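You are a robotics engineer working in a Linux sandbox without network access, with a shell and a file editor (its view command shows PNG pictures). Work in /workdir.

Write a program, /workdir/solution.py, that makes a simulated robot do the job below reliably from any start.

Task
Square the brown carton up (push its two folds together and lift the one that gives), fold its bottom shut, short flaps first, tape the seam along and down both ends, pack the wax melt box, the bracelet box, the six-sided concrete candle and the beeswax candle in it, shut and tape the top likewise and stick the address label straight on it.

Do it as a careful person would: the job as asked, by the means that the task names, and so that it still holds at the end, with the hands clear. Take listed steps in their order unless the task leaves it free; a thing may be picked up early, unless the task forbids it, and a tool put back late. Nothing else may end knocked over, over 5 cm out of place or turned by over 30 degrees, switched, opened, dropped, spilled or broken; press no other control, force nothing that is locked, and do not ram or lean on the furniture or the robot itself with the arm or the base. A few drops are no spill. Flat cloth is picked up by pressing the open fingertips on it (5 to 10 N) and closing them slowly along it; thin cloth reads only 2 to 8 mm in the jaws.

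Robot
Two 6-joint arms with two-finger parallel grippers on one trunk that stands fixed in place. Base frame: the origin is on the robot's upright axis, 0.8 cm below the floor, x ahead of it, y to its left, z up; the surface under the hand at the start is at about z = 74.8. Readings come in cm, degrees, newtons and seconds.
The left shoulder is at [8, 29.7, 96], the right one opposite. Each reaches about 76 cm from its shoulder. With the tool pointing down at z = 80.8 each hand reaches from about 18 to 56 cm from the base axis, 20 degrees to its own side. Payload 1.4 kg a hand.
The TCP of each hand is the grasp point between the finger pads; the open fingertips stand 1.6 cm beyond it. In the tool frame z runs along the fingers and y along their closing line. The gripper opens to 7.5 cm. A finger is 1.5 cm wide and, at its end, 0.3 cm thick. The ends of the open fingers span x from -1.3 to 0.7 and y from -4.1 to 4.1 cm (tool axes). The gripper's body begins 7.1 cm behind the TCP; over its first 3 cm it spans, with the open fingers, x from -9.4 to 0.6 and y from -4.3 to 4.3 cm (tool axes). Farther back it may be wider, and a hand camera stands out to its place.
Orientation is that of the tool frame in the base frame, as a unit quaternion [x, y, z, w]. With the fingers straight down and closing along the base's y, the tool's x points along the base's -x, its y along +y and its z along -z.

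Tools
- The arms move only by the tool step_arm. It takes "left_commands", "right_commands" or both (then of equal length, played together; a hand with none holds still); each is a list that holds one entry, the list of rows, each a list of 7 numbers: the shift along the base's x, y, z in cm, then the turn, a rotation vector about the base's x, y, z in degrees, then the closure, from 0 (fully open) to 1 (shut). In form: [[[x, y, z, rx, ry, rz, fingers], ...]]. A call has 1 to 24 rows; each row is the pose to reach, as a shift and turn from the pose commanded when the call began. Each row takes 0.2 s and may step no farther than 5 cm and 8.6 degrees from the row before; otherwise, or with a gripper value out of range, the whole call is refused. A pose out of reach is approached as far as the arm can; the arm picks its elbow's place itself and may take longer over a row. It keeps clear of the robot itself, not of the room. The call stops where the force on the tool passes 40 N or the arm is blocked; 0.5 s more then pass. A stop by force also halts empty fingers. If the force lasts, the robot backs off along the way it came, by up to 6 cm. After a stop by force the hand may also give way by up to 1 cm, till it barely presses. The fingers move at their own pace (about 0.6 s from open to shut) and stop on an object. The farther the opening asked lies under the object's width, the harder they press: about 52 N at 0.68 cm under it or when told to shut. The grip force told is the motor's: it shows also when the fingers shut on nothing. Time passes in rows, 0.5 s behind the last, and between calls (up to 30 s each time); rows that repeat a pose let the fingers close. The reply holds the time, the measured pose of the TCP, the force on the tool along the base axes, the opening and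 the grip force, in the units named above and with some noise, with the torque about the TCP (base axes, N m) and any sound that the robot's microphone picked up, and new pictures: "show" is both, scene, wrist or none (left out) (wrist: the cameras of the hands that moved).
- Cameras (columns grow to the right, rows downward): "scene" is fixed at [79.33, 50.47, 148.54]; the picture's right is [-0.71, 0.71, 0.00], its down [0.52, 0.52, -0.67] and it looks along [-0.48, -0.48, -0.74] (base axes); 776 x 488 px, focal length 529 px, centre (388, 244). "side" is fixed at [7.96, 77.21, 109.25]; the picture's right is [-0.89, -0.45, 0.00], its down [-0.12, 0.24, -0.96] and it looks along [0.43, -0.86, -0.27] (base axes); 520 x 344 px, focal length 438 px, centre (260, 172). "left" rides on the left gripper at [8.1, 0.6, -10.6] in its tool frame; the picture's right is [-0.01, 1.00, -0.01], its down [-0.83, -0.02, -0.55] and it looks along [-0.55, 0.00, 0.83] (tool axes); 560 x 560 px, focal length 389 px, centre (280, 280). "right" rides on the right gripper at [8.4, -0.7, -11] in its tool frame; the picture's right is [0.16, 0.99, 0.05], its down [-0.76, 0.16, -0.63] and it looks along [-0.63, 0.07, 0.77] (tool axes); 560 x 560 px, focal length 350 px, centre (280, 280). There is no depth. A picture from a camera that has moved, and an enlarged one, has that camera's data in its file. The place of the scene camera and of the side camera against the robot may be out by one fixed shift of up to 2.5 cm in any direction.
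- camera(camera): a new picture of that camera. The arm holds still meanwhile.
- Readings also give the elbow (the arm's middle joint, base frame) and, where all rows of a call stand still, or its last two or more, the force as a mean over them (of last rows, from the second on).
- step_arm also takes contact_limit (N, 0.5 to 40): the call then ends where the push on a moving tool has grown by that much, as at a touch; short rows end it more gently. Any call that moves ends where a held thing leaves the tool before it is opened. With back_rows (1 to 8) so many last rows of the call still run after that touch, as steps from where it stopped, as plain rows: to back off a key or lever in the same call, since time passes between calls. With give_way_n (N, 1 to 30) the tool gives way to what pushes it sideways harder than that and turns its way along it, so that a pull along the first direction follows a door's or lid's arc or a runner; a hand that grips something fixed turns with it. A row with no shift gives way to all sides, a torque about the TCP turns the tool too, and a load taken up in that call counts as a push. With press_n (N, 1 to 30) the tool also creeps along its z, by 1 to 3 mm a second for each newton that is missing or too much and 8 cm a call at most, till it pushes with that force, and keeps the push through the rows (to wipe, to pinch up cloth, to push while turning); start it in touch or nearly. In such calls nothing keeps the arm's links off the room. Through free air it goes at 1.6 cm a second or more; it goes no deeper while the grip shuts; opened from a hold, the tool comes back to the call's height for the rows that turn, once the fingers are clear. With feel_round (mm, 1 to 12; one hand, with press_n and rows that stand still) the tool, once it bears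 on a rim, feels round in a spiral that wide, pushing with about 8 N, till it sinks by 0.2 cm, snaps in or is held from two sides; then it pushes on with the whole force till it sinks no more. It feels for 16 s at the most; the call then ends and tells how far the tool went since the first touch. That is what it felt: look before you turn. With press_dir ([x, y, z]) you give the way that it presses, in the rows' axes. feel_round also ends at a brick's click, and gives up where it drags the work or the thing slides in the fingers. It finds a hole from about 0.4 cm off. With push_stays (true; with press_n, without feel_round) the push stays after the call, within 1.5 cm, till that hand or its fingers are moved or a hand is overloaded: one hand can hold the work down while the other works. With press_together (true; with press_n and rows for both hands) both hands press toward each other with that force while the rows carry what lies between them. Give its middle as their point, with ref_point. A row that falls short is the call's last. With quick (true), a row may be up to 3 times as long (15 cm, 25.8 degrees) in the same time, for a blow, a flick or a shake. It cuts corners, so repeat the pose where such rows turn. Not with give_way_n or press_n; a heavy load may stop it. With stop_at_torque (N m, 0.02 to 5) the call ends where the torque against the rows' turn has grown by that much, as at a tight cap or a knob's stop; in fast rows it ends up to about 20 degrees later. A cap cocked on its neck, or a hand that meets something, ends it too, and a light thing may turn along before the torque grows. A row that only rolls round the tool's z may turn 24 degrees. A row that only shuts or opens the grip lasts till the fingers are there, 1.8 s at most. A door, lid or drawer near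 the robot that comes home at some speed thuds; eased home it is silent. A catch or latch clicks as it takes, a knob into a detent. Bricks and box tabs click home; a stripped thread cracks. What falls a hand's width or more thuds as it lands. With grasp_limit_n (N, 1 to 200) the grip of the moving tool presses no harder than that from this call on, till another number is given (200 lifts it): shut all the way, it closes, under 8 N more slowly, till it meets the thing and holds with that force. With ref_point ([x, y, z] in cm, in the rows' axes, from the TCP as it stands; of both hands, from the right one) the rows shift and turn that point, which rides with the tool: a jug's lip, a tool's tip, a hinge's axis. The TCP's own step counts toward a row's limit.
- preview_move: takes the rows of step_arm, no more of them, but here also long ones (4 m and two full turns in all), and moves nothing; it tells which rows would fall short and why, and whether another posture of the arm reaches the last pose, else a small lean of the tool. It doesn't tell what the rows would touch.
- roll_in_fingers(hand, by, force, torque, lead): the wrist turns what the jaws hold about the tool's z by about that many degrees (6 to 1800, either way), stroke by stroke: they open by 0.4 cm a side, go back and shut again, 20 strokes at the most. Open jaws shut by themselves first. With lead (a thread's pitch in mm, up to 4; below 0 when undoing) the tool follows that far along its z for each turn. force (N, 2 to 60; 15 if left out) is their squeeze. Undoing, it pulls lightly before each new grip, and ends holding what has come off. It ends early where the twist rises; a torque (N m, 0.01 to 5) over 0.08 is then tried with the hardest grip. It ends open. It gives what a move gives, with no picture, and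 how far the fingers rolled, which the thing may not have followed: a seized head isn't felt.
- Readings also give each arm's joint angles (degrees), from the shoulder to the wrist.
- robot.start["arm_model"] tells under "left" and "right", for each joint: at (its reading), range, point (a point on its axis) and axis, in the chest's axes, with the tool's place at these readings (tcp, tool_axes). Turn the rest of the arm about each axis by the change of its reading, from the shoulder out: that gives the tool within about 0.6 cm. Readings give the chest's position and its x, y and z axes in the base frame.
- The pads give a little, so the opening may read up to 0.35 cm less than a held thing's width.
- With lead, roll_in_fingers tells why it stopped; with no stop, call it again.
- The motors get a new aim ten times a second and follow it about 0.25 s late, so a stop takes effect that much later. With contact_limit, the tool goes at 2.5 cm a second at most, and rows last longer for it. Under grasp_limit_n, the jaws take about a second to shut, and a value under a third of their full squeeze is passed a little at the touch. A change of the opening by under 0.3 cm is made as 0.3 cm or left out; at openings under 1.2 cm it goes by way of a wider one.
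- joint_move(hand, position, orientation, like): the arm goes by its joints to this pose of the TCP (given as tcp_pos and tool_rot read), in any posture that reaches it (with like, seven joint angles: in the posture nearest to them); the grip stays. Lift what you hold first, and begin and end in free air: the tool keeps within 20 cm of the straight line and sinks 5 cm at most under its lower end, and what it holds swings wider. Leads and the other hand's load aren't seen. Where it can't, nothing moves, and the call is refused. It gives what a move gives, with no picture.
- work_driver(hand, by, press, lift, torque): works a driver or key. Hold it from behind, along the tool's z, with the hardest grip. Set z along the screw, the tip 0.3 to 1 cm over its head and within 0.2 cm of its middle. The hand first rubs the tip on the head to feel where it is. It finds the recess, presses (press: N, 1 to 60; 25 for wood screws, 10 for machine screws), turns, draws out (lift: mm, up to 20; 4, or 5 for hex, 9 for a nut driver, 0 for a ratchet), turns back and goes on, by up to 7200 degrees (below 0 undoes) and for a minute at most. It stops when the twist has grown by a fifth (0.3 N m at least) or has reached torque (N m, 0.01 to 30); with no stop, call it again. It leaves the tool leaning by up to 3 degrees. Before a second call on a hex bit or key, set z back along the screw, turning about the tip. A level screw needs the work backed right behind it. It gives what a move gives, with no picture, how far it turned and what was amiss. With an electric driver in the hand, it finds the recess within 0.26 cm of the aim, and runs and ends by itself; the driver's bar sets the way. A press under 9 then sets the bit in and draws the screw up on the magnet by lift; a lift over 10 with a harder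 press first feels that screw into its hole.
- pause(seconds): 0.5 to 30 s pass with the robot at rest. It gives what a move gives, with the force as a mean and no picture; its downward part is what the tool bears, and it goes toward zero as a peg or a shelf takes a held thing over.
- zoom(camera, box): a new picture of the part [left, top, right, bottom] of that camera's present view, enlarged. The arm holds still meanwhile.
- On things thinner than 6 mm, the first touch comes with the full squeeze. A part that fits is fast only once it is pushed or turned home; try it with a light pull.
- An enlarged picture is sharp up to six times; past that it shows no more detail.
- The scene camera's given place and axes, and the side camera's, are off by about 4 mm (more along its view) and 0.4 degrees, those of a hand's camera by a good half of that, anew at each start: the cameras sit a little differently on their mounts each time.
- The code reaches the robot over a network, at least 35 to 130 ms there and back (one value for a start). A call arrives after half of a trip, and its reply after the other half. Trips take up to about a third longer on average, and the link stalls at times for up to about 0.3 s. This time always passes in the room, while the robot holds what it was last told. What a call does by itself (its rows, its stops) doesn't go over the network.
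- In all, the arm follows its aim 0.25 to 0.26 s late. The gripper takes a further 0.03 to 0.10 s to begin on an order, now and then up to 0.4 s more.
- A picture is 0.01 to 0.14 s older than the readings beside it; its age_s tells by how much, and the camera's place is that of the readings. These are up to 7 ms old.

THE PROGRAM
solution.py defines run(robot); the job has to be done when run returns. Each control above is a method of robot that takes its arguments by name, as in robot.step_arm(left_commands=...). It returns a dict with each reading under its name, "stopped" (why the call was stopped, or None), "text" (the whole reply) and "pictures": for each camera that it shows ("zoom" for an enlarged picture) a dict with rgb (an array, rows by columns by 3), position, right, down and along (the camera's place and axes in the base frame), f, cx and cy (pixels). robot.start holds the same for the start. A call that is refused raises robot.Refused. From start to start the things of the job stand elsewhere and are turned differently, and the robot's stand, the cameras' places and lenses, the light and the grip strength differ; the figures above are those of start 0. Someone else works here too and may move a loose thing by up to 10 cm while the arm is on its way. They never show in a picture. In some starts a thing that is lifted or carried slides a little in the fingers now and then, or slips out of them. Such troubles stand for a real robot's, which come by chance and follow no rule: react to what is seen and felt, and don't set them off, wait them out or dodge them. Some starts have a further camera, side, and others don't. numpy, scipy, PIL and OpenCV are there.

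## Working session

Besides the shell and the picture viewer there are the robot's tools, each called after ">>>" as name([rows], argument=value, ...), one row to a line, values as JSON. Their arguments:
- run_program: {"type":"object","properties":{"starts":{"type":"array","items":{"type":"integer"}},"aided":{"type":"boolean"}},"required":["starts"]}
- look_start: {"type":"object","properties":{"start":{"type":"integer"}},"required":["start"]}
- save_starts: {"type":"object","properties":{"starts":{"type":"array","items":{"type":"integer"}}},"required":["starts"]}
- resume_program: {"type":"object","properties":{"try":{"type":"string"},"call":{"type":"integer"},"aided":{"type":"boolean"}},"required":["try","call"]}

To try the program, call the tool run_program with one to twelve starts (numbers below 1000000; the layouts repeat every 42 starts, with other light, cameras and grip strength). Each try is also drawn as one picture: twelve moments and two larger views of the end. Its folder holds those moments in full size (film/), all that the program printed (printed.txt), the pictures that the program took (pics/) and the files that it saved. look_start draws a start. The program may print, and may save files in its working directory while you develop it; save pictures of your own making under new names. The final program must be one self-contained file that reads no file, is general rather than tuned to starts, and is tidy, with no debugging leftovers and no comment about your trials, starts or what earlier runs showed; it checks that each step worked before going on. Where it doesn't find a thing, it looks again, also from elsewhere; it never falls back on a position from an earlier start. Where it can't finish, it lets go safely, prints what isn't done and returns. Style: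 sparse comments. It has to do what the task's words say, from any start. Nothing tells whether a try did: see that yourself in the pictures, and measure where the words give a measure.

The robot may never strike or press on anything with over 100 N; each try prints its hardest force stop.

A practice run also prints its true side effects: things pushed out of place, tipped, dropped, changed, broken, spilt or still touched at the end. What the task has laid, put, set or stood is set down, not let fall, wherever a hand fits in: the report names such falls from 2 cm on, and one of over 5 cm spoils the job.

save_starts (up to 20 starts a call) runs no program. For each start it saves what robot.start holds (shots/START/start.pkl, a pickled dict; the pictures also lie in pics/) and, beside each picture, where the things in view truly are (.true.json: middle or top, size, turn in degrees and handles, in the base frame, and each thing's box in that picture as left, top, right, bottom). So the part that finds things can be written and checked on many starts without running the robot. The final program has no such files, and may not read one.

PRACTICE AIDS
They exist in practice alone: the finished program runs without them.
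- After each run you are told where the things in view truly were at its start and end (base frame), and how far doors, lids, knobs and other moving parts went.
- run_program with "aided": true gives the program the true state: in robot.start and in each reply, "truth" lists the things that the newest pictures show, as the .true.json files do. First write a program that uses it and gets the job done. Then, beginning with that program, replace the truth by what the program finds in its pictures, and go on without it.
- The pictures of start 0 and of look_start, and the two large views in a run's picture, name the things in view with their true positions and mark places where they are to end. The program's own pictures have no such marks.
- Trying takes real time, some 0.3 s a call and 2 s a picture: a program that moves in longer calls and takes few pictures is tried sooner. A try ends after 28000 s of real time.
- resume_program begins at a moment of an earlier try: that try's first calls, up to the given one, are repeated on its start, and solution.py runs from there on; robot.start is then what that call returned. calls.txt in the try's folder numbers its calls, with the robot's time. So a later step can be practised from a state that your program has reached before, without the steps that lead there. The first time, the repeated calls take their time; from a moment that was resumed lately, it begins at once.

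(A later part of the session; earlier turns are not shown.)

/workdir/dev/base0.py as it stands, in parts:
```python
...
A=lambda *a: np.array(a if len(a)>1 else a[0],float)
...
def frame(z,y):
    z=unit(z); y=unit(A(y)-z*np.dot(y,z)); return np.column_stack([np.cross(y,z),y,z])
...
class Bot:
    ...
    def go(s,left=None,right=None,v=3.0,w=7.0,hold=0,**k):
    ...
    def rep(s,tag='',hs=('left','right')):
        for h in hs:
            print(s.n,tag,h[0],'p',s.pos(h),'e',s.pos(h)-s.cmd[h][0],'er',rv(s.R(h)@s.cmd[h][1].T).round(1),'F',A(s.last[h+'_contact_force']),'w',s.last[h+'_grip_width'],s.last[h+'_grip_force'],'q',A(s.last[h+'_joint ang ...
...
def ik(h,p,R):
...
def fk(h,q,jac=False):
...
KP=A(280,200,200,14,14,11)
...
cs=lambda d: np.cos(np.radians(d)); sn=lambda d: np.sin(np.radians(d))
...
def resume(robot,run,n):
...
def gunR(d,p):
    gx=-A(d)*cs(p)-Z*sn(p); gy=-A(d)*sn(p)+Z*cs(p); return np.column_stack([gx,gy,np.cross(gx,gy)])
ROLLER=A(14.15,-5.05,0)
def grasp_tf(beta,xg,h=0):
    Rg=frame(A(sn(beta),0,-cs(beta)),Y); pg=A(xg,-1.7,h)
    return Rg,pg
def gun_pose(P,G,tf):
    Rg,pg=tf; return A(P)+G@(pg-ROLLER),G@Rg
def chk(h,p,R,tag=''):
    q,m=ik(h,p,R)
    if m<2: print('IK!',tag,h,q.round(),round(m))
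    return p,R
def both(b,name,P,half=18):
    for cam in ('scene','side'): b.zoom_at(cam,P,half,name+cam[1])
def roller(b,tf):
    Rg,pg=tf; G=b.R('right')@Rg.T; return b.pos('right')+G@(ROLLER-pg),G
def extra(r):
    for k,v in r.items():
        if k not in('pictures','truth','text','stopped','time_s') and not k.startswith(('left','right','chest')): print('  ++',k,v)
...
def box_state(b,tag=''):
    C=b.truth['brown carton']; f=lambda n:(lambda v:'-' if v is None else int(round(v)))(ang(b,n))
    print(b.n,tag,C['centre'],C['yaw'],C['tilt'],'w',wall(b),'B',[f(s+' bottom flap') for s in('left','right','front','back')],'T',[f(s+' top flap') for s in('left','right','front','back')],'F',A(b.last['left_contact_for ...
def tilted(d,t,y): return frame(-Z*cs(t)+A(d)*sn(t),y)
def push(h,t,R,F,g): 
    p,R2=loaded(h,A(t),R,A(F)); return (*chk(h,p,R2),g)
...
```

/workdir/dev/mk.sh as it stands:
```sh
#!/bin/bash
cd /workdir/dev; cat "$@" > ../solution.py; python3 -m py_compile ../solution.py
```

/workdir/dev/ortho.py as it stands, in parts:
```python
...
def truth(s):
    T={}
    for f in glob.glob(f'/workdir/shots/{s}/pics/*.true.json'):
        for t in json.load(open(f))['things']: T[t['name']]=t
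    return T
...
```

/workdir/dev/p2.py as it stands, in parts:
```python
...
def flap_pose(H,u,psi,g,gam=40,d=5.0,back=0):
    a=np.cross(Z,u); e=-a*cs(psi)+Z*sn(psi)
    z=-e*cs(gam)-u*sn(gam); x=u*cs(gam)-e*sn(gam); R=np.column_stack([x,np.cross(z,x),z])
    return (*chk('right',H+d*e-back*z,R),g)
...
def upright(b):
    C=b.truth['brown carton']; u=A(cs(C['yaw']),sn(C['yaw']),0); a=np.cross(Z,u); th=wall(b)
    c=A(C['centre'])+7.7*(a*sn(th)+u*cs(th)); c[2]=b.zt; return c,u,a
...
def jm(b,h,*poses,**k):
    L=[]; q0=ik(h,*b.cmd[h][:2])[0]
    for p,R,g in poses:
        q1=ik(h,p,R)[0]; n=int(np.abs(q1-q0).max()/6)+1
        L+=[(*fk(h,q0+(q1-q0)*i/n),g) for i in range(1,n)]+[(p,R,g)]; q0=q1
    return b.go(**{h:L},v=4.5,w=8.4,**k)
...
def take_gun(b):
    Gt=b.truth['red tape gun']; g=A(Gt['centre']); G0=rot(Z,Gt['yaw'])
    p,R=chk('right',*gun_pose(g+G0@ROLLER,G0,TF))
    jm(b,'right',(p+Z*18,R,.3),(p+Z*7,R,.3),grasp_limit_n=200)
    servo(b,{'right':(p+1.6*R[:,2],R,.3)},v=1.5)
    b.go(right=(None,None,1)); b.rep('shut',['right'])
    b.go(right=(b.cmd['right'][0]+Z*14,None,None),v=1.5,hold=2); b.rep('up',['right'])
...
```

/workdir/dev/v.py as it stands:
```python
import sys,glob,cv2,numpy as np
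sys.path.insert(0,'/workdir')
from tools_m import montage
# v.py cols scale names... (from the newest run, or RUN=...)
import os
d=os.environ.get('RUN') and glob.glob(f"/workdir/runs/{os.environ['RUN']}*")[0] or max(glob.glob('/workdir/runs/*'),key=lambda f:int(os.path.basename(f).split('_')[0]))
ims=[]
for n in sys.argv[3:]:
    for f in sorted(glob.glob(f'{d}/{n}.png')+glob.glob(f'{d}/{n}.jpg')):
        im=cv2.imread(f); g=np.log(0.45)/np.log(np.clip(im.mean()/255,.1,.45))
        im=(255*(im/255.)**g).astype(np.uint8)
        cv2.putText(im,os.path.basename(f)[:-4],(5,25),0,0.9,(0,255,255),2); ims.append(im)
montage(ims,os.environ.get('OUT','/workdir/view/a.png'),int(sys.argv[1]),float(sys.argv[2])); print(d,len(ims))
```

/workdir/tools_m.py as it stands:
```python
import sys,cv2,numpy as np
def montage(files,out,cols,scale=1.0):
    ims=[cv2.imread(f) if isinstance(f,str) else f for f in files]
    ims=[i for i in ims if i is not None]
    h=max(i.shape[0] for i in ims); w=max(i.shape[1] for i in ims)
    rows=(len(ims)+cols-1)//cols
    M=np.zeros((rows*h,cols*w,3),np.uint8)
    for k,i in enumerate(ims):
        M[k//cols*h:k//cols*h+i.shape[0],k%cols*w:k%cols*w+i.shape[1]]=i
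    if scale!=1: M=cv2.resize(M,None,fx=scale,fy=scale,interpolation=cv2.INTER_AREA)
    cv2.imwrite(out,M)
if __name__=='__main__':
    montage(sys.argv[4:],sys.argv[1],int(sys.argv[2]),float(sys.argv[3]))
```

>>> resume_program(try="031_start0", call=66, aided=true)

```text
start 0: the program ran to its end; ended at 263 s after 18 calls; force stops 0; side effects: parcel carton front bottom is still touched; picture: runs/038_start0/film.png
truly, at the start (base frame, cm): brown carton middle [42.5, 2.2, 75.0], turned -105.0 degrees; wax melt box middle [27.2, 27.2, 76.1], turned -126.0 degrees; brown carton inside top [37.9, 3.4, 82.6], turned -105.0 degrees; bracelet box middle [52.2, 29.0, 76.2], turned 141.0 degrees; six-sided concrete candle middle [38.9, 31.5, 77.0], turned 159.0 degrees; beeswax candle middle [33.1, 36.9, 78.6], turned -90.0 degrees; address label middle [43.3, -48.4, 82.3], turned -105.0 degrees; brown carton back bottom flap middle [29.7, -9.9, 75.9], turned to 0.0 degrees (shut 90.0, open 0.0); brown carton right bottom flap middle [29.3, -12.9, 75.2], turned to -0.0 degrees (shut 90.0, open 0.0); brown carton back wall middle [38.6, -12.3, 75.9], turned to 178.0 degrees (shut 90.0, open 0.0); brown carton front bottom flap middle [33.7, 4.5, 75.0], turned to 0.0 degrees (shut 90.0, open 0.0); brown carton left bottom flap middle [34.8, 7.4, 75.6], turned to 0.0 degrees (shut 90.0, open 0.0); brown carton left wall middle [43.3, 5.1, 75.6], turned to 2.0 degrees (shut 90.0, open 0.0); brown carton back top flap middle [47.4, -14.7, 75.9], turned to 0.0 degrees (shut 90.0, open 0.0); brown carton front top flap middle [51.3, -0.2, 75.0], turned to 0.0 degrees (shut 90.0, open 0.0); brown carton left top flap middle [51.7, 2.8, 75.6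], turned to 0.0 degrees (shut 90.0, open 0.0)
truly, at the end (base frame, cm): brown carton middle [40.3, 12.7, 87.6], turned -170.0 degrees; wax melt box middle [27.2, 27.2, 76.1], turned -126.0 degrees; brown carton inside top [41.6, 5.2, 92.4], turned -170.0 degrees; bracelet box middle [52.8, 29.5, 76.2], turned 143.0 degrees; six-sided concrete candle middle [38.9, 31.5, 77.0], turned 159.0 degrees; beeswax candle middle [33.1, 36.9, 78.6], turned -90.0 degrees; address label middle [43.3, -48.4, 82.3], turned -105.0 degrees; brown carton right bottom flap middle [35.1, 4.2, 92.6], turned to 90.2 degrees (shut 90.0, open 0.0); brown carton back bottom flap middle [43.4, -2.2, 96.8], turned to 1.5 degrees (shut 90.0, open 0.0); brown carton front bottom flap middle [40.9, 9.0, 92.9], turned to 90.3 degrees (shut 90.0, open 0.0); brown carton back wall middle [43.5, -2.3, 87.7], turned to 88.1 degrees (shut 90.0, open 0.0); brown carton left bottom flap middle [48.7, 6.3, 92.6], turned to 90.2 degrees (shut 90.0, open 0.0); brown carton right wall middle [31.3, 3.3, 87.7], turned to 91.9 degrees (shut 90.0, open 0.0); brown carton left wall middle [52.4, 7.1, 87.7], turned to 91.9 degrees (shut 90.0, open 0.0); brown carton back top flap middle [43.5, -2.4, 78.5], turned to -1.1 degrees (shut 90.0, open 0.0); brown carton right top flap middle [31.3, 3.4, 78.9], turned to 0.0 degrees (shut 90.0, open 0.0)
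truly, parts that move: brown carton back bottom flap turns from 90 (shut) to 0 (open) degrees: 0 at the start, 0 to 14.4 on the way, 1.5 at the end; brown carton right bottom flap turns from 90 (shut) to 0 (open) degrees: -0 at the start, -0 to 90.3 on the way, 90.2 at the end; brown carton back wall turns from 90 (shut) to 0 (open) degrees: 178 at the start, 88.1 to 178 on the way, 88.1 at the end; brown carton front bottom flap turns from 90 (shut) to 0 (open) degrees: 0 at the start, 0 to 90.3 on the way, 90.3 at the end; brown carton left bottom flap turns from 90 (shut) to 0 (open) degrees: 0 at the start, 0 to 90.2 on the way, 90.2 at the end; brown carton left wall turns from 90 (shut) to 0 (open) degrees: 2 at the start, 2 to 91.9 on the way, 91.9 at the end; brown carton back top flap turns from 90 (shut) to 0 (open) degrees: 0 at the start, -2.7 to 2.2 on the way, -1.1 at the end; brown carton front top flap turns from 90 (shut) to 0 (open) degrees: 0 at the start, 0 to 3.4 on the way, 2.2 at the end
66 start [33.3, -0.4, 87.7] -95.0 90 w 89.8 B [84, 89, 1, 1] T [1, 0, 1, '-'] F [-0. -1. -4.] [ 3.  1. -2.]
69 shut r p [48.67 -1.83 97.95] e [ 0.03 -0.06 -0.05] er [-0.7  0.4 -0.9] F [-3.6 -1.   0.9] w 0.31 22.8 q [ 27.  41.  53.  63.  58. -50.]
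72 moved [40.6, 6.0, 87.7] -149.0 90 w 88.7 B [84, 88, 1, 1] T [1, 0, 1, 1] F [ 3. -0. -0.] [-7. -6. -5.]
75 45 [40.8, 7.2, 87.7] -154.0 90 w 91.2 B [86, 88, 51, 14] T [1, 0, 3, -3] F [-1.  7.  6.] [ -2. -11.   3.]
76 70 [40.2, 9.5, 87.7] -162.0 90 w 91.5 B [89, 89, 83, 2] T [1, 0, 3, -1] F [-1.  1.  6.] [ 0. -2.  2.]
77 90 [40.1, 9.5, 87.7] -162.0 90 w 91.5 B [90, 90, 90, 2] T [1, 0, 2, 0] F [-1.  1.  9.] [ 0. -1.  3.]
77  l p [40.87  2.21 92.97] e [ 1.36 -0.84  2.8 ] er [-3.4 -6.5 -1.1] F [-1.3  1.1  9.4] w 0.0 40.1 q [ 28.  11. 141. -46.  60.  -8.]
77  r p [40.84 -7.57 92.95] e [-0.28 -0.17  0.07] er [-0.2  1.   0.4] F [ 0.3 -1.4  2.6] w 0.0 34.0 q [ 19.  21.  98.  37.  51. -14.]
80 over [40.3, 9.6, 87.7] -164.0 90 w 91.3 B [90, 90, 87, 2] T [1, 0, 2, 2] F [-4.  4.  5.] [-1. -1.  2.]
81 press [40.4, 12.2, 87.7] -170.0 90 w 91.8 B [90, 90, 90, 1] T [1, 0, 2, -2] F [-3.  5. 13.] [ 5. -6. -3.]
82 held [40.3, 12.7, 87.6] -170.0 90 w 91.9 B [90, 90, 90, 2] T [1, 0, 2, -1] F [-0.  1. 11.] [-7. -1. -4.]
82  l p [41.19  1.74 92.03] e [ 2.09 -1.03  3.41] er [-4.6 -9.6 -1.8] F [-0.3  0.9 11.2] w 0.0 39.6 q [ 24.  16. 134. -38.  44. -14.]
82  r p [ 40.3   -6.31 104.82] e [ 0.19 -0.08 -0.16] er [-0.6  0.4 -0.6] F [-6.6 -0.6 -4.5] w 0.0 34.0 q [ 20.  16.  81.  54.  49. -11.]
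```

```bash
cd /workdir; python3 dev/v.py 2 0.8 'a?' 'b?'
```

```text
/workdir/runs/038_start0 4
```

View /workdir/view/a.png

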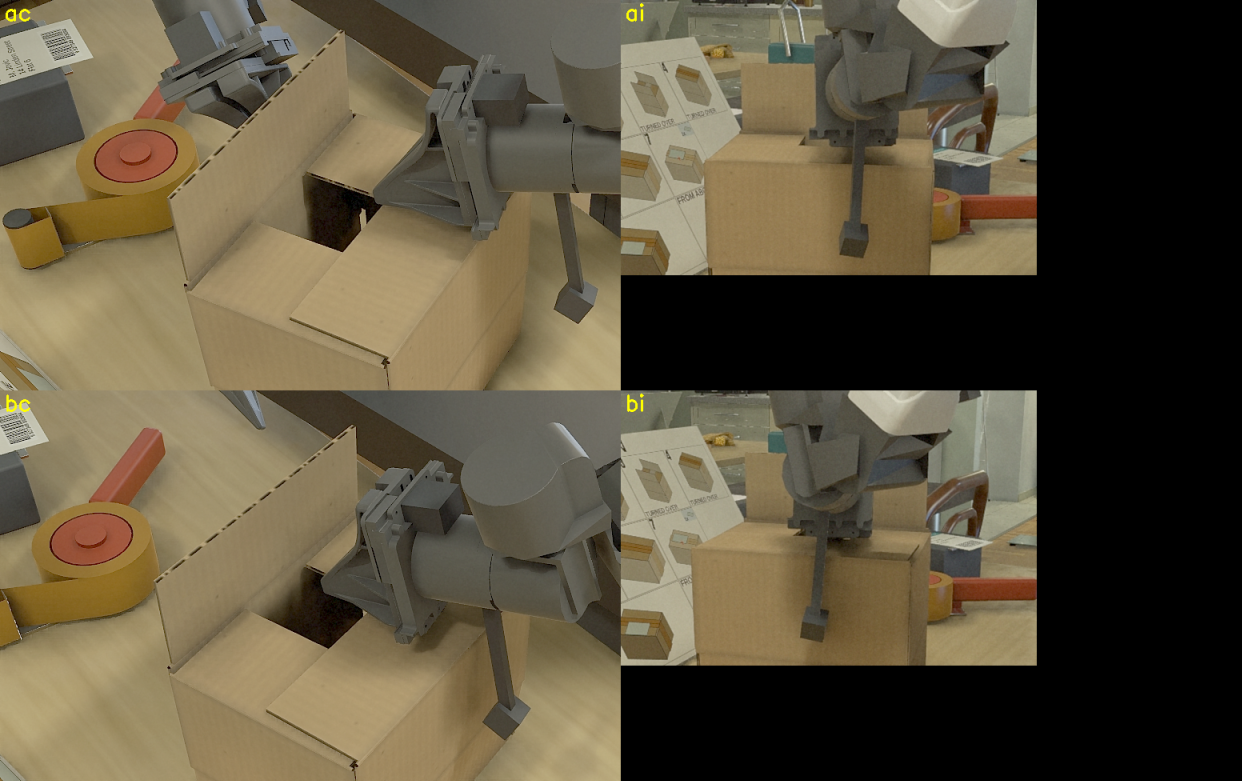

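```bash
cd /workdir; cat >> dev/p2.py <<'E'
def fold_long(b,rim,sl=1.5,sr=4.5):
    c,u,a=upright(b); RR=frame(-Z-.9*a-.75*u,-a); H=c+7.7*a+rim*Z
    L=lambda s,z,F=0,t=78,sl=sl,g=1:push('left',c+(s-7.6)*a+(rim+z)*Z+sl*u,tilted(a,t,-u),-F*Z,g)
    def P(f,F,rho):
        m=-a*cs(f)-Z*sn(f)
        return push('right',c+7.5*a+u*sr+rim*Z+rho*(-a*sn(f)+Z*cs(f))-.6*m,RR,F*m,1)
    jm(b,'left',L(-5,9,0,60),L(-3.5,5,0,65))
    b.go(left=[L(0,5,0,70),L(3,4.5),L(7,3.5),L(7,.6,3),L(6.5,.6,8)],v=1,hold=8); box_state(b,'near')
    b.go(left=[L(5,3),L(0,5,0,70),L(-3,3,0,70,g=.1),L(-3,-1,0,70,sr-1,.1),L(-.6,-1.3,0,70,sr-1,.1)],v=1.5,hold=1)
    b.go(right=(None,None,.3)); b.go(right=flap_pose(H+7*Z,u,90,.3,gam=45),hold=1); box_state(b,'out')
    jm(b,'right',P(-15,0,11),P(-25,0,6))
    b.go(right=[P(0,0,5.5),P(20,4,5.5),P(45,7,5.5)],v=.7,hold=1); box_state(b,'45')
    b.go(right=[P(70,7,5.3),P(90,8,4.7)],v=.7,hold=2); box_state(b,'far'); c,u,a=upright(b)
    b.go(left=[L(-3,0,0,70,sr-1,.1),L(-2,7,0,65),L(7,7.5,0,70)],v=2); box_state(b,'above')
    b.go(left=[L(9,4),L(9.6,.6,3),L(9.6,.6,12)],v=.8,hold=2); box_state(b,'press')
    b.go(right=[P(90,0,4.7),P(60,0,6),P(10,0,11)],v=1.5,hold=2); box_state(b,'held'); b.rep(); both(b,'b',c+Z*rim,22)
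E
cat > dev/e14.py <<'E'
def run(robot):
    b=resume(robot,'038',70); b.zt=74.8
    box_state(b,'start')
    fold_long(b,18.2)
    TF=grasp_tf(43,-6,-.7)
    b.truth['red tape gun']={'centre':[40.4,-32.9,77.7],'yaw':29}
    take_gun(b); c,u,a=upright(b)
    G=lambda s,z,p:(*chk('right',*gun_pose(c+s*u+(18.2+z)*Z,gunR(u,p),TF)),1)
    jm(b,'right',(*chk('right',*gun_pose(c+a*15+26*Z-5*u,gunR(u,25),TF)),1),G(-14,5,35),hold=3); b.rep(); box_state(b); both(b,'c',c+Z*22,25); print('CALL',b.n,b.truth.get('red tape gun'),roller(b,TF)[0],c-14*u)
E
dev/mk.sh base0.py geo.py p1.py p2.py e14.py
```

```text
(no output)
```

>>> resume_program(try="038_start0", call=70, aided=true)

```text
start 0: the program ran to its end; ended at 294 s after 24 calls; force stops 0; side effects: parcel tape gun is still touched; parcel carton front bottom is still touched; picture: runs/039_start0/film.png
truly, at the start (base frame, cm): brown carton middle [42.5, 2.2, 75.0], turned -105.0 degrees; wax melt box middle [27.2, 27.2, 76.1], turned -126.0 degrees; brown carton inside top [37.9, 3.4, 82.6], turned -105.0 degrees; bracelet box middle [52.2, 29.0, 76.2], turned 141.0 degrees; six-sided concrete candle middle [38.9, 31.5, 77.0], turned 159.0 degrees; beeswax candle middle [33.1, 36.9, 78.6], turned -90.0 degrees; address label middle [43.3, -48.4, 82.3], turned -105.0 degrees; brown carton back bottom flap middle [29.7, -9.9, 75.9], turned to 0.0 degrees (shut 90.0, open 0.0); brown carton right bottom flap middle [29.3, -12.9, 75.2], turned to -0.0 degrees (shut 90.0, open 0.0); brown carton back wall middle [38.6, -12.3, 75.9], turned to 178.0 degrees (shut 90.0, open 0.0); brown carton front bottom flap middle [33.7, 4.5, 75.0], turned to 0.0 degrees (shut 90.0, open 0.0);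 brown carton left bottom flap middle [34.8, 7.4, 75.6], turned to 0.0 degrees (shut 90.0, open 0.0); brown carton left wall middle [43.3, 5.1, 75.6], turned to 2.0 degrees (shut 90.0, open 0.0); brown carton back top flap middle [47.4, -14.7, 75.9], turned to 0.0 degrees (shut 90.0, open 0.0); brown carton front top flap middle [51.3, -0.2, 75.0], turned to 0.0 degrees (shut 90.0, open 0.0); brown carton left top flap middle [51.7, 2.8, 75.6], turned to 0.0 degrees (shut 90.0, open 0.0)
truly, at the end (base frame, cm): brown carton middle [37.4, 10.4, 87.7], turned -151.0 degrees; wax melt box middle [27.2, 27.2, 76.1], turned -126.0 degrees; brown carton inside top [41.1, 3.7, 92.4], turned -151.0 degrees; bracelet box middle [52.8, 29.5, 76.2], turned 143.0 degrees; six-sided concrete candle middle [38.9, 31.5, 77.0], turned 159.0 degrees; beeswax candle middle [33.1, 36.9, 78.6], turned -90.0 degrees; address label middle [43.3, -48.4, 82.3], turned -105.0 degrees; brown carton back bottom flap middle [43.7, -1.4, 96.2], turned to 32.2 degrees (shut 90.0, open 0.0); brown carton right bottom flap middle [35.0, 0.3, 92.6], turned to 90.1 degrees (shut 90.0, open 0.0); brown carton front bottom flap middle [39.3, 7.1, 93.0], turned to 90.3 degrees (shut 90.0, open 0.0); brown carton back wall middle [44.6, -3.2, 87.7], turned to 90.8 degrees (shut 90.0, open 0.0); brown carton left bottom flap middle [47.0, 7.0, 92.6], turned to 90.0 degrees (shut 90.0, open 0.0); red tape gun middle [46.9, 3.0, 107.9], turned 0.0 degrees; brown carton right wall middle [31.7, -1.5, 87.7], turned to 89.2 degrees (shut 90.0, open 0.0); brown carton left wall middle [50.4, 8.8, 87.7], turned to 89.2 degrees (shut 90.0, open 0.0); brown carton back top flap middle [44.7, -3.3, 78.5], turned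 to -1.5 degrees (shut 90.0, open 0.0)
truly, parts that move: brown carton back bottom flap turns from 90 (shut) to 0 (open) degrees: 0 at the start, 0 to 32.3 on the way, 32.2 at the end; brown carton right bottom flap turns from 90 (shut) to 0 (open) degrees: -0 at the start, -0 to 90.1 on the way, 90.1 at the end; brown carton back wall turns from 90 (shut) to 0 (open) degrees: 178 at the start, 90.2 to 178 on the way, 90.8 at the end; brown carton front bottom flap turns from 90 (shut) to 0 (open) degrees: 0 at the start, 0 to 90.3 on the way, 90.3 at the end; brown carton left bottom flap turns from 90 (shut) to 0 (open) degrees: 0 at the start, 0 to 90 on the way, 90 at the end; brown carton left wall turns from 90 (shut) to 0 (open) degrees: 2 at the start, 2 to 89.8 on the way, 89.2 at the end; brown carton back top flap turns from 90 (shut) to 0 (open) degrees: 0 at the start, -1.5 to 0.9 on the way, -1.5 at the end; brown carton front top flap turns from 90 (shut) to 0 (open) degrees: 0 at the start, 0 to 10.1 on the way, 4.3 at the end
70 start [40.6, 6.0, 87.7] -149.0 90 w 88.7 B [84, 88, 1, 2] T [1, 0, '-', 1] F [ 3. -1. -1.] [6. 1. 7.]
73 near [41.9, 4.5, 87.6] -151.0 90 w 89.6 B [90, 90, 90, 6] T [1, 0, 10, 0] F [-1. -1.  7.] [-1. -3.  1.]
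IK!  left [ 25.  -8. 153. -32.  58. -13.] -3
IK!  left [ 28.  -2. 149. -34.  61. -12.] 1
76 out [41.4, 5.2, 87.7] -150.0 90 w 89.3 B [87, 88, 48, 1] T [1, 0, 2, 0] F [-4.  3.  0.] [-0.  2. -4.]
78 45 [40.7, 7.0, 87.7] -151.0 90 w 89.3 B [87, 88, 48, 22] T [1, 0, 2, -1] F [-5.  9.  2.] [  9. -13.   9.]
79 far [40.2, 7.6, 87.7] -150.0 90 w 89.1 B [88, 88, 48, 8] T [1, 0, 2, -1] F [-4.  7.  4.] [ 5. -9.  5.]
IK!  left [ 21. -12. 153. -26.  53. -16.] -3
80 above [38.5, 9.0, 87.7] -151.0 90 w 89.1 B [88, 88, 48, 8] T [1, 0, 2, -1] F [-4.  3. -1.] [-1. -1.  2.]
81 press [37.6, 10.1, 87.7] -152.0 90 w 89.1 B [90, 90, 90, 8] T [1, 0, 2, -1] F [ 0. -1. 12.] [-0. -1.  2.]
82 held [37.5, 10.4, 87.7] -152.0 90 w 89.2 B [90, 90, 90, 8] T [1, 0, 4, -1] F [-0. -0. 10.] [4. 1. 3.]
82  l p [42.47  0.31 91.93] e [ 2.04 -1.15  3.73] er [-5.  -8.8 -1.6] F [-0.4 -0.5 10.2] w 0.0 26.4 q [ 30.  17. 134. -43.  60.  -8.]
82  r p [ 43.08  -8.   104.77] e [ 0.13 -0.07 -0.21] er [-0.8  0.8 -0.4] F [4.3 0.8 3.1] w 0.0 33.9 q [ 17.  22.  72.  60.  47. -16.]
89 shut r p [ 35.88 -37.4   76.95] e [-0.19  0.1  -0.31] er [ 0.6  1.1 -0.4] F [ 1.9 -0.9  1.1] w 2.18 52.6 q [-26.  18. 147. -12.  56. -46.]
90 up r p [ 35.17 -37.46  90.17] e [-0.9   0.04 -1.09] er [-0.4  3.1 -0.7] F [ 1.4  0.1 -8.4] w 2.18 52.1 q [-26.  -6. 133.  28.  58. -47.]
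92  l p [42.5   0.36 91.93] e [ 2.07 -1.1   3.73] er [-5.  -9.  -1.6] F [-0.4  0.8 11.6] w 0.0 26.1 q [ 30.  17. 134. -43.  60.  -8.]
92  r p [ 40.69   3.15 110.58] e [ 0.51 -0.75 -1.72] er [-2.7  2.3 -2.9] F [-6.6 -8.  -5. ] w 2.18 52.4 q [26. 14. 92. 23. 44. 89.]
92  [37.4, 10.4, 87.7] -151.0 90 w 89.2 B [90, 90, 90, 32] T [1, 0, 4, -2] F [-0.  1. 12.] [-7. -8. -5.]
CALL 94 {'name': 'red tape gun', 'centre': [46.9, 3.0, 107.9], 'size': [30.7, 12.5, 5.8], 'yaw': 0.0, 'tilt': 74, 'foot_top_z': [93.7, 122.0], 'handles': [[38.1, 2.5, 111.6]]} [53.59  8.02 95.49] [53.38 10.12 74.8 ]
```

```bash
cd /workdir; python3 dev/v.py 2 0.8 'b?' 'c?'
```

```text
/workdir/runs/039_start0 4
```

View /workdir/view/a.png

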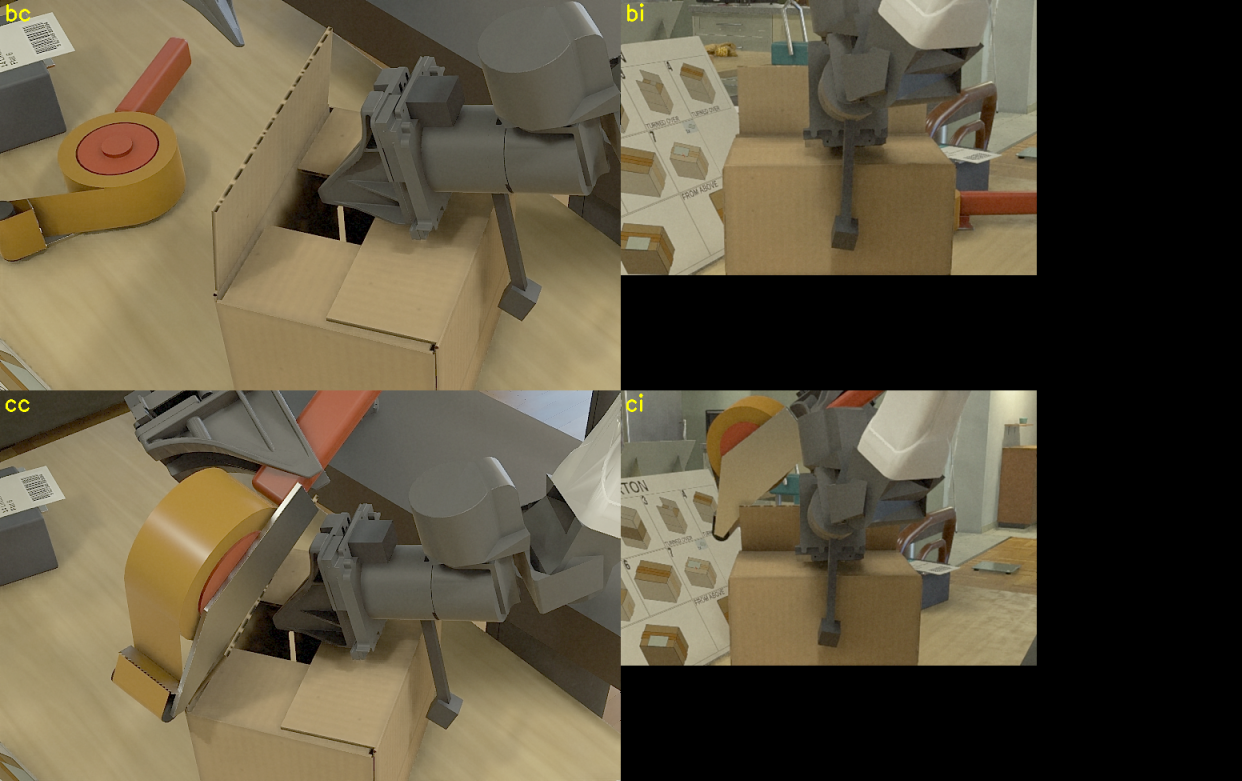

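```bash
cd /workdir; python3 - <<'E'
s=open('dev/p2.py').read()
i=s.index('def fold_long'); j=s.index('TF=grasp_tf'); k=s.index('def fold_long',j)
s=s[:i]+s[j:k]+'''def fold_long(b,rim,sl=1.5,sr=4.5,part=0):
    c,u,a=upright(b); RR=frame(-Z-.9*a-.75*u,-a); H=c+7.7*a+rim*Z
    L=lambda s,z,F=0,t=75,sl=sl,g=1:push('left',c+(s-7.6)*a+(rim+z)*Z+sl*u,tilted(a,t,-u),-F*Z,g)
    P=lambda s,z,F=0:push('right',c-(s-7.6)*a+u*sr+(rim+z)*Z,RR,-F*Z,1)
    if part<1:
        jm(b,'left',L(-5,9,0,60),L(-3.5,5,0,65))
        b.go(left=[L(0,5,0,70),L(3,4.5),L(7,3.5),L(7,.6,3),L(6.5,.6,8)],v=1,hold=8); box_state(b,'near')
        b.go(left=[L(5,3),L(0,5,0,70),L(-3,3,0,65,g=.1),L(-3,-1,0,65,sr-1,.1),L(-.6,-1.3,0,65,sr-1,.1)],v=1.5,hold=1)
        b.go(right=(None,None,.3)); b.go(right=flap_pose(H+7*Z,u,90,.3,gam=45),hold=1); box_state(b,'out')
    c,u,a=upright(b)
    jm(b,'right',P(-3,10),P(-3,5.5))
    b.go(right=[P(0,5.5),P(8,4.8)],v=.9,hold=1); box_state(b,'45')
    b.go(right=[P(7.5,2.5,2),P(6,.6,7)],v=.7,hold=2); box_state(b,'far'); b.rep(); c,u,a=upright(b)
    b.go(right=P(4.7,.6,9),v=.7)
    b.go(left=[L(-3,0,0,62,sr-1,.1),L(-2,7,0,60),L(7,7.5,0,70)],v=2); box_state(b,'above'); c,u,a=upright(b)
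    b.go(left=[L(9,4),L(9.6,.6,3),L(9.6,.6,12)],v=.8,hold=2); box_state(b,'press')
    b.go(right=[P(4.7,.6),P(4,4),P(0,10)],v=1.5,hold=2); box_state(b,'held'); b.rep(); both(b,'b',c+Z*rim,22)
'''
open('dev/p2.py','w').write(s)
E
sed -i "s/'038',70/'039',76/; s/fold_long(b,18.2)/fold_long(b,18.2,part=1)/" dev/e14.py
dev/mk.sh base0.py geo.py p1.py p2.py e14.py
```

```text
(no output)
```

>>> resume_program(try="039_start0", call=76, aided=true)

```text
start 0: the program ran to its end; ended at 296 s after 20 calls; force stops 0; side effects: parcel carton back bottom is still touched; parcel tape gun is still touched; parcel carton front bottom is still touched; picture: runs/040_start0/film.png
truly, at the start (base frame, cm): brown carton middle [42.5, 2.2, 75.0], turned -105.0 degrees; wax melt box middle [27.2, 27.2, 76.1], turned -126.0 degrees; brown carton inside top [37.9, 3.4, 82.6], turned -105.0 degrees; bracelet box middle [52.2, 29.0, 76.2], turned 141.0 degrees; six-sided concrete candle middle [38.9, 31.5, 77.0], turned 159.0 degrees; beeswax candle middle [33.1, 36.9, 78.6], turned -90.0 degrees; address label middle [43.3, -48.4, 82.3], turned -105.0 degrees; brown carton back bottom flap middle [29.7, -9.9, 75.9], turned to 0.0 degrees (shut 90.0, open 0.0); brown carton right bottom flap middle [29.3, -12.9, 75.2], turned to -0.0 degrees (shut 90.0, open 0.0); brown carton back wall middle [38.6, -12.3, 75.9], turned to 178.0 degrees (shut 90.0, open 0.0); brown carton front bottom flap middle [33.7, 4.5, 75.0], turned to 0.0 degrees (shut 90.0, open 0.0); brown carton left bottom flap middle [34.8, 7.4, 75.6], turned to 0.0 degrees (shut 90.0, open 0.0); brown carton left wall middle [43.3, 5.1, 75.6], turned to 2.0 degrees (shut 90.0, open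 0.0); brown carton back top flap middle [47.4, -14.7, 75.9], turned to 0.0 degrees (shut 90.0, open 0.0); brown carton front top flap middle [51.3, -0.2, 75.0], turned to 0.0 degrees (shut 90.0, open 0.0); brown carton left top flap middle [51.7, 2.8, 75.6], turned to 0.0 degrees (shut 90.0, open 0.0)
truly, at the end (base frame, cm): brown carton middle [40.6, 7.5, 87.7], turned -150.0 degrees; wax melt box middle [27.2, 27.2, 76.1], turned -126.0 degrees; brown carton inside top [44.5, 0.8, 92.4], turned -150.0 degrees; bracelet box middle [52.8, 29.5, 76.2], turned 143.0 degrees; six-sided concrete candle middle [38.9, 31.5, 77.0], turned 159.0 degrees; beeswax candle middle [33.1, 36.9, 78.6], turned -90.0 degrees; address label middle [43.3, -48.4, 82.3], turned -105.0 degrees; brown carton front bottom flap middle [42.5, 4.2, 93.1], turned to 87.7 degrees (shut 90.0, open 0.0); brown carton back bottom flap middle [46.6, -2.4, 93.0], turned to 90.3 degrees (shut 90.0, open 0.0); brown carton right bottom flap middle [38.6, -2.6, 92.6], turned to 90.0 degrees (shut 90.0, open 0.0); red tape gun middle [48.2, 3.0, 107.9], turned 28.0 degrees; brown carton left bottom flap middle [50.5, 4.3, 92.6], turned to 90.0 degrees (shut 90.0, open 0.0); brown carton back wall middle [48.5, -5.7, 87.7], turned to 89.5 degrees (shut 90.0, open 0.0); brown carton right wall middle [35.4, -4.5, 87.7], turned to 90.5 degrees (shut 90.0, open 0.0); brown carton left wall middle [53.8, 6.3, 87.7], turned to 90.5 degrees (shut 90.0, open 0.0); brown carton front top flap middle [40.8, 7.2, 78.5], turned to 3.9 degrees (shut 90.0, open 0.0)
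truly, parts that move: brown carton back bottom flap turns from 90 (shut) to 0 (open) degrees: 0 at the start, 0 to 90.3 on the way, 90.3 at the end; brown carton right bottom flap turns from 90 (shut) to 0 (open) degrees: -0 at the start, -0 to 90 on the way, 90 at the end; brown carton back wall turns from 90 (shut) to 0 (open) degrees: 178 at the start, 89 to 178 on the way, 89.5 at the end; brown carton front bottom flap turns from 90 (shut) to 0 (open) degrees: 0 at the start, 0 to 90 on the way, 87.7 at the end; brown carton left bottom flap turns from 90 (shut) to 0 (open) degrees: 0 at the start, 0 to 90 on the way, 90 at the end; brown carton left wall turns from 90 (shut) to 0 (open) degrees: 2 at the start, 2 to 91 on the way, 90.5 at the end; brown carton back top flap turns from 90 (shut) to 0 (open) degrees: 0 at the start, -7.2 to 0.9 on the way, -1.8 at the end; brown carton front top flap turns from 90 (shut) to 0 (open) degrees: 0 at the start, 0 to 10.1 on the way, 3.9 at the end
76 start [41.4, 5.2, 87.7] -150.0 90 w 89.3 B [87, 88, 48, 1] T [1, 0, 2, 0] F [-4.  3.  0.] [-0.  0. -4.]
78 45 [40.8, 7.1, 87.7] -150.0 90 w 91.0 B [88, 88, 48, 54] T [1, 0, 2, 0] F [-4.  6.  2.] [ 9. -5.  4.]
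79 far [40.8, 7.1, 87.7] -150.0 90 w 90.5 B [90, 90, 48, 90] T [1, 0, 1, 1] F [-4.  3.  1.] [-5.  0. 12.]
79  l p [36.32  6.03 92.11] e [-0.1   0.2  -0.14] er [ 0.2  0.1 -0.8] F [-4.   3.1  0.9] w 6.71 0.0 q [ 27.  -2. 150. -34.  59. -13.]
79  r p [41.88 -6.01 94.87] e [0.51 1.26 1.79] er [ 5.3 -1.2  0.9] F [-4.9  0.  11.7] w 0.0 32.9 q [ 19.  20.  98.  31.  47. -10.]
81 above [40.8, 7.2, 87.7] -150.0 90 w 90.5 B [90, 90, 48, 90] T [1, 0, 2, 0] F [-2.  2.  1.] [-2. -2. 16.]
82 press [40.2, 8.1, 87.6] -150.0 90 w 90.5 B [90, 90, 86, 90] T [1, 0, 10, -7] F [-1.  0. 13.] [-1. -1. 14.]
83 held [40.6, 7.5, 87.7] -150.0 90 w 90.5 B [90, 90, 88, 90] T [1, 0, 4, -2] F [-1.  1. 12.] [-6.  1. -2.]
83  l p [43.44 -0.27 92.87] e [ 2.34 -1.53  4.49] er [ -6.4 -10.2  -1.5] F [-0.7  0.9 11.5] w 0.0 26.1 q [ 30.  16. 130. -38.  61.  -9.]
83  r p [ 44.2   -9.58 103.75] e [-0.2  -0.11 -0.29] er [-0.7  0.6 -0.3] F [-6.3  0.7 -2.4] w 0.0 33.8 q [ 14.  23.  72.  60.  47. -18.]
91 shut r p [ 36.07 -37.38  77.04] e [ 0.03  0.03 -0.06] er [ 0.6  0.4 -0.4] F [ 3.5 -2.5 -0.7] w 2.18 52.3 q [-26.  19. 147. -13.  56. -46.]
92 up r p [ 35.03 -37.61  90.14] e [-1.01 -0.2  -0.96] er [-0.3  3.5 -1. ] F [ 0.9  0.4 -8.3] w 2.18 52.2 q [-26.  -6. 133.  28.  58. -47.]
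94  l p [43.46 -0.28 92.87] e [ 2.36 -1.54  4.49] er [ -6.3 -10.3  -1.5] F [-0.6 -0.2 10.6] w 0.0 26.7 q [ 30.  16. 130. -38.  61.  -9.]
94  r p [ 42.97   0.83 111.08] e [-0.68 -0.35 -1.22] er [-1.4  4.2 -0.7] F [-5.8 -1.8 -4.3] w 2.18 52.0 q [20. 20. 82. 34. 36. 82.]
94  [40.6, 7.5, 87.7] -150.0 90 w 90.5 B [90, 90, 88, 90] T [1, 0, 4, -2] F [-1. -0. 11.] [-6. -2. -4.]
CALL 96 {'name': 'red tape gun', 'centre': [48.2, 3.0, 107.9], 'size': [30.7, 12.5, 5.8], 'yaw': 28.0, 'tilt': 88, 'foot_top_z': [93.4, 122.5], 'handles': [[40.9, -1.0, 112.4]]} [54.95  6.99 95.71] [56.63  7.87 74.8 ]
```

```bash
cd /workdir; python3 dev/v.py 2 0.8 'b?' 'c?'
```

```text
/workdir/runs/040_start0 4
```

View /workdir/view/a.png

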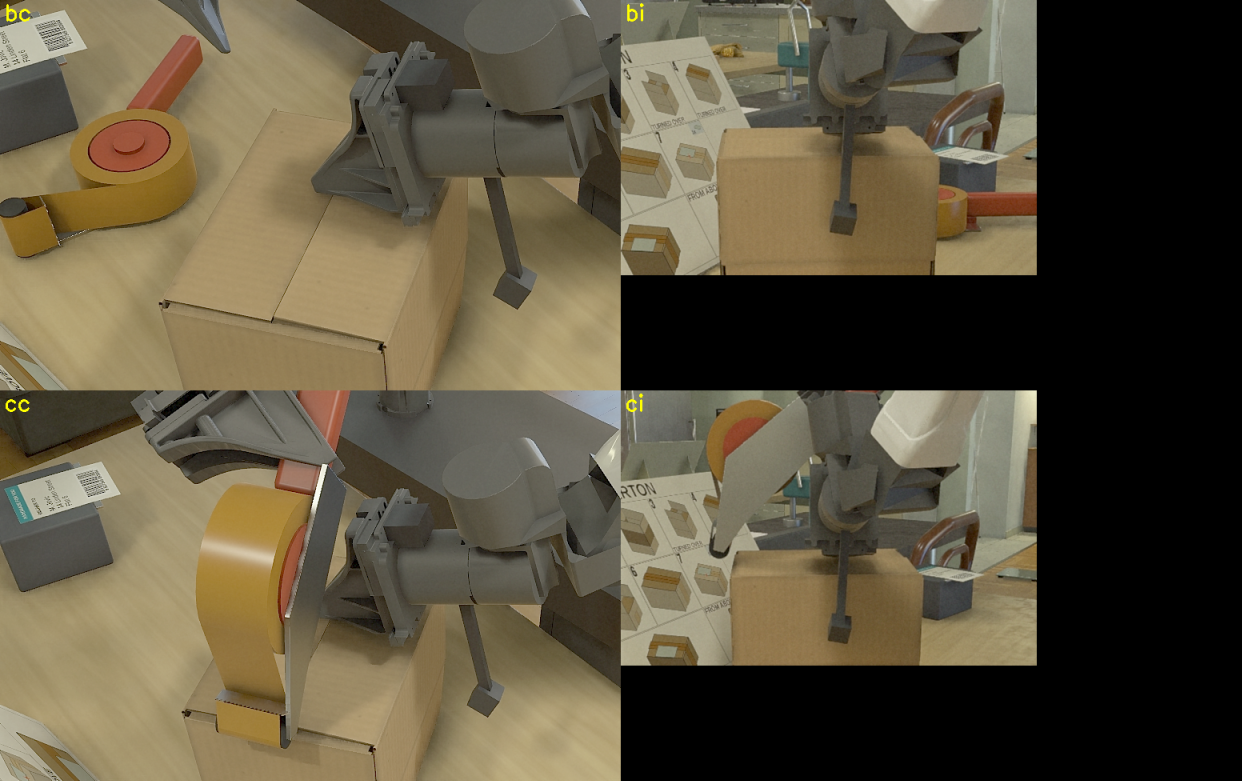

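```bash
cd /workdir
cat > dev/p3.py <<'E'
def gun_cmd(P,G,F=np.zeros(3),W=5.0):
    p,R=gun_pose(P,G,TF); q,m=ik('right',p,R); J=fk('right',q,True)
    com=A(P)+G@(A(2,0,0)-ROLLER)
    tau=J.T@np.r_[F+W*Z,(np.cross(A(P)-p,F)+np.cross(com-p,W*Z))/100]
    return (*chk('right',*fk('right',q+np.degrees(tau/KP))),1)
def gstate(b,tag,c,u,rim,pic=True):
    P,G=roller(b,TF); a=np.cross(Z,u); d=P-c
    if pic: both(b,tag,P,13)
    g=b.truth['red tape gun']; hv=A(g['handles'][0])-g['centre']; p=191-np.degrees(np.arctan2(hv[2],-np.hypot(*hv[:2])))
    Gt=gunR(-A(cs(g['yaw']),sn(g['yaw']),0),p); dt=A(g['centre'])+Gt@ROLLER-c
    print(tag,'read',A(d@u,d@a,d[2]-rim).round(1),round(-np.degrees(np.arcsin(G[2,0]))),'true',A(dt@u,dt@a,dt[2]-rim).round(1),round(p),g['yaw'],g['tilt'],[n for n in b.truth if 'tape' in n and 'gun' not in n]); box_state(b)
E
cat > dev/e15.py <<'E'
def run(robot):
    b=resume(robot,'040',94); b.zt=74.8; rim=18.4
    c,u,a=upright(b)
    G=lambda s,z,p,Fs=0,Fz=0:gun_cmd(c+s*u+(rim+z+.6)*Z,gunR(u,p),Fs*u-Fz*Z)
    def st(tag,*L,pic=True,**k):
        r=b.go(right=[G(*x) for x in L],v=.6,hold=2,**k); extra(r); gstate(b,tag,c,u,rim,pic)
    st('t0',(-14,2,42),(-14,-4.5,42),pic=False)
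    st('t1',(-11.9,-4.5,42,0),(-11.9,-4.5,42,6))
    st('t2',(-11.9,0,42,6,-2))
    st('t3',(-11.5,1,42,5,2),(-10.5,1.3,42,3,6),(-6,1.3,42,3,7))
E
dev/mk.sh base0.py geo.py p1.py p2.py p3.py e15.py
```

```text
(no output)
```

>>> resume_program(try="040_start0", call=94, aided=true)

```text
start 0: the program ran to its end; ended at 310 s after 10 calls; force stops 0; side effects: parcel carton back bottom is still touched; parcel tape gun is still touched; picture: runs/041_start0/film.png
truly, at the start (base frame, cm): brown carton middle [42.5, 2.2, 75.0], turned -105.0 degrees; wax melt box middle [27.2, 27.2, 76.1], turned -126.0 degrees; brown carton inside top [37.9, 3.4, 82.6], turned -105.0 degrees; bracelet box middle [52.2, 29.0, 76.2], turned 141.0 degrees; six-sided concrete candle middle [38.9, 31.5, 77.0], turned 159.0 degrees; beeswax candle middle [33.1, 36.9, 78.6], turned -90.0 degrees; address label middle [43.3, -48.4, 82.3], turned -105.0 degrees; brown carton back bottom flap middle [29.7, -9.9, 75.9], turned to 0.0 degrees (shut 90.0, open 0.0); brown carton right bottom flap middle [29.3, -12.9, 75.2], turned to -0.0 degrees (shut 90.0, open 0.0); brown carton back wall middle [38.6, -12.3, 75.9], turned to 178.0 degrees (shut 90.0, open 0.0); brown carton front bottom flap middle [33.7, 4.5, 75.0], turned to 0.0 degrees (shut 90.0, open 0.0); brown carton left bottom flap middle [34.8, 7.4, 75.6], turned to 0.0 degrees (shut 90.0, open 0.0); brown carton left wall middle [43.3, 5.1, 75.6], turned to 2.0 degrees (shut 90.0, open 0.0); brown carton back top flap middle [47.4, -14.7, 75.9], turned to 0.0 degrees (shut 90.0, open 0.0); brown carton front top flap middle [51.3, -0.2, 75.0], turned to 0.0 degrees (shut 90.0, open 0.0);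 brown carton left top flap middle [51.7, 2.8, 75.6], turned to 0.0 degrees (shut 90.0, open 0.0)
truly, at the end (base frame, cm): brown carton middle [39.5, 6.8, 87.7], turned -149.0 degrees; wax melt box middle [27.2, 27.2, 76.1], turned -126.0 degrees; brown carton inside top [43.5, 0.3, 92.4], turned -149.0 degrees; bracelet box middle [52.8, 29.5, 76.2], turned 143.0 degrees; six-sided concrete candle middle [38.9, 31.5, 77.0], turned 159.0 degrees; beeswax candle middle [33.1, 36.9, 78.6], turned -90.0 degrees; address label middle [43.3, -48.4, 82.3], turned -105.0 degrees; brown carton front bottom flap middle [41.5, 3.5, 93.0], turned to 90.3 degrees (shut 90.0, open 0.0); brown carton back bottom flap middle [45.8, -2.9, 93.0], turned to 90.3 degrees (shut 90.0, open 0.0); brown carton right bottom flap middle [37.8, -3.2, 92.6], turned to 90.0 degrees (shut 90.0, open 0.0); brown carton left bottom flap middle [49.6, 3.8, 92.6], turned to 90.0 degrees (shut 90.0, open 0.0); red tape gun middle [43.7, 0.1, 107.4], turned 28.0 degrees; brown carton back wall middle [47.8, -6.1, 87.7], turned to 88.9 degrees (shut 90.0, open 0.0); brown carton right wall middle [34.6, -5.3, 87.7], turned to 91.1 degrees (shut 90.0, open 0.0); brown carton left wall middle [52.8, 5.9, 87.7], turned to 91.1 degrees (shut 90.0, open 0.0); brown carton front top flap middle [39.6, 6.7, 78.5], turned to 1.7 degrees (shut 90.0, open 0.0)
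truly, parts that move: brown carton back bottom flap turns from 90 (shut) to 0 (open) degrees: 0 at the start, 0 to 90.3 on the way, 90.3 at the end; brown carton right bottom flap turns from 90 (shut) to 0 (open) degrees: -0 at the start, -0 to 90 on the way, 90 at the end; brown carton back wall turns from 90 (shut) to 0 (open) degrees: 178 at the start, 88.8 to 178 on the way, 88.9 at the end; brown carton front bottom flap turns from 90 (shut) to 0 (open) degrees: 0 at the start, 0 to 90.3 on the way, 90.3 at the end; brown carton left bottom flap turns from 90 (shut) to 0 (open) degrees: 0 at the start, 0 to 90 on the way, 90 at the end; brown carton left wall turns from 90 (shut) to 0 (open) degrees: 2 at the start, 2 to 91.2 on the way, 91.1 at the end; brown carton back top flap turns from 90 (shut) to 0 (open) degrees: 0 at the start, -7.2 to 0.8 on the way, -7.2 at the end; brown carton front top flap turns from 90 (shut) to 0 (open) degrees: 0 at the start, 0 to 4 on the way, 1.7 at the end
t0 read [-14.2  -0.2  -2.9] 41 true [-14.1   0.4  -3.5] 41 28.0 88 []
95  [40.6, 7.5, 87.7] -150.0 90 w 90.5 B [90, 90, 88, 90] T ['-', 0, 4, -2] F [-1.  0. 11.] [-0.  0. -0.]
t1 read [-12.7  -0.7  -2.6] 39 true [-13.3   0.1  -2.9] 38 29.0 88 []
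98  [39.9, 7.0, 87.7] -148.0 90 w 91.2 B [90, 90, 88, 90] T ['-', 0, 2, -2] F [-3.  1. 10.] [13.  5. -1.]
99 !! heard rip
  ++ heard rip
t2 read [-10.6  -1.4   0.3] 44 true [-10.8  -0.3  -0.4] 43 30.0 89 []
101  [39.5, 6.8, 87.7] -149.0 90 w 91.1 B [90, 90, 88, 90] T ['-', 0, 2, -2] F [-1. -1. 11.] [ 4.  1. -7.]
102 !! heard rip, rip
  ++ heard rip, rip
t3 read [-5.5 -0.2  1. ] 44 true [-6.1  0.5  1. ] 42 28.0 88 []
104  [39.5, 6.8, 87.7] -149.0 90 w 91.1 B [90, 90, 90, 90] T ['-', 0, 2, -2] F [-2.  1. 10.] [5. 1. 5.]
```

```bash
cd /workdir; python3 dev/v.py 2 0.7 't??'
```

```text
/workdir/runs/041_start0 6
```

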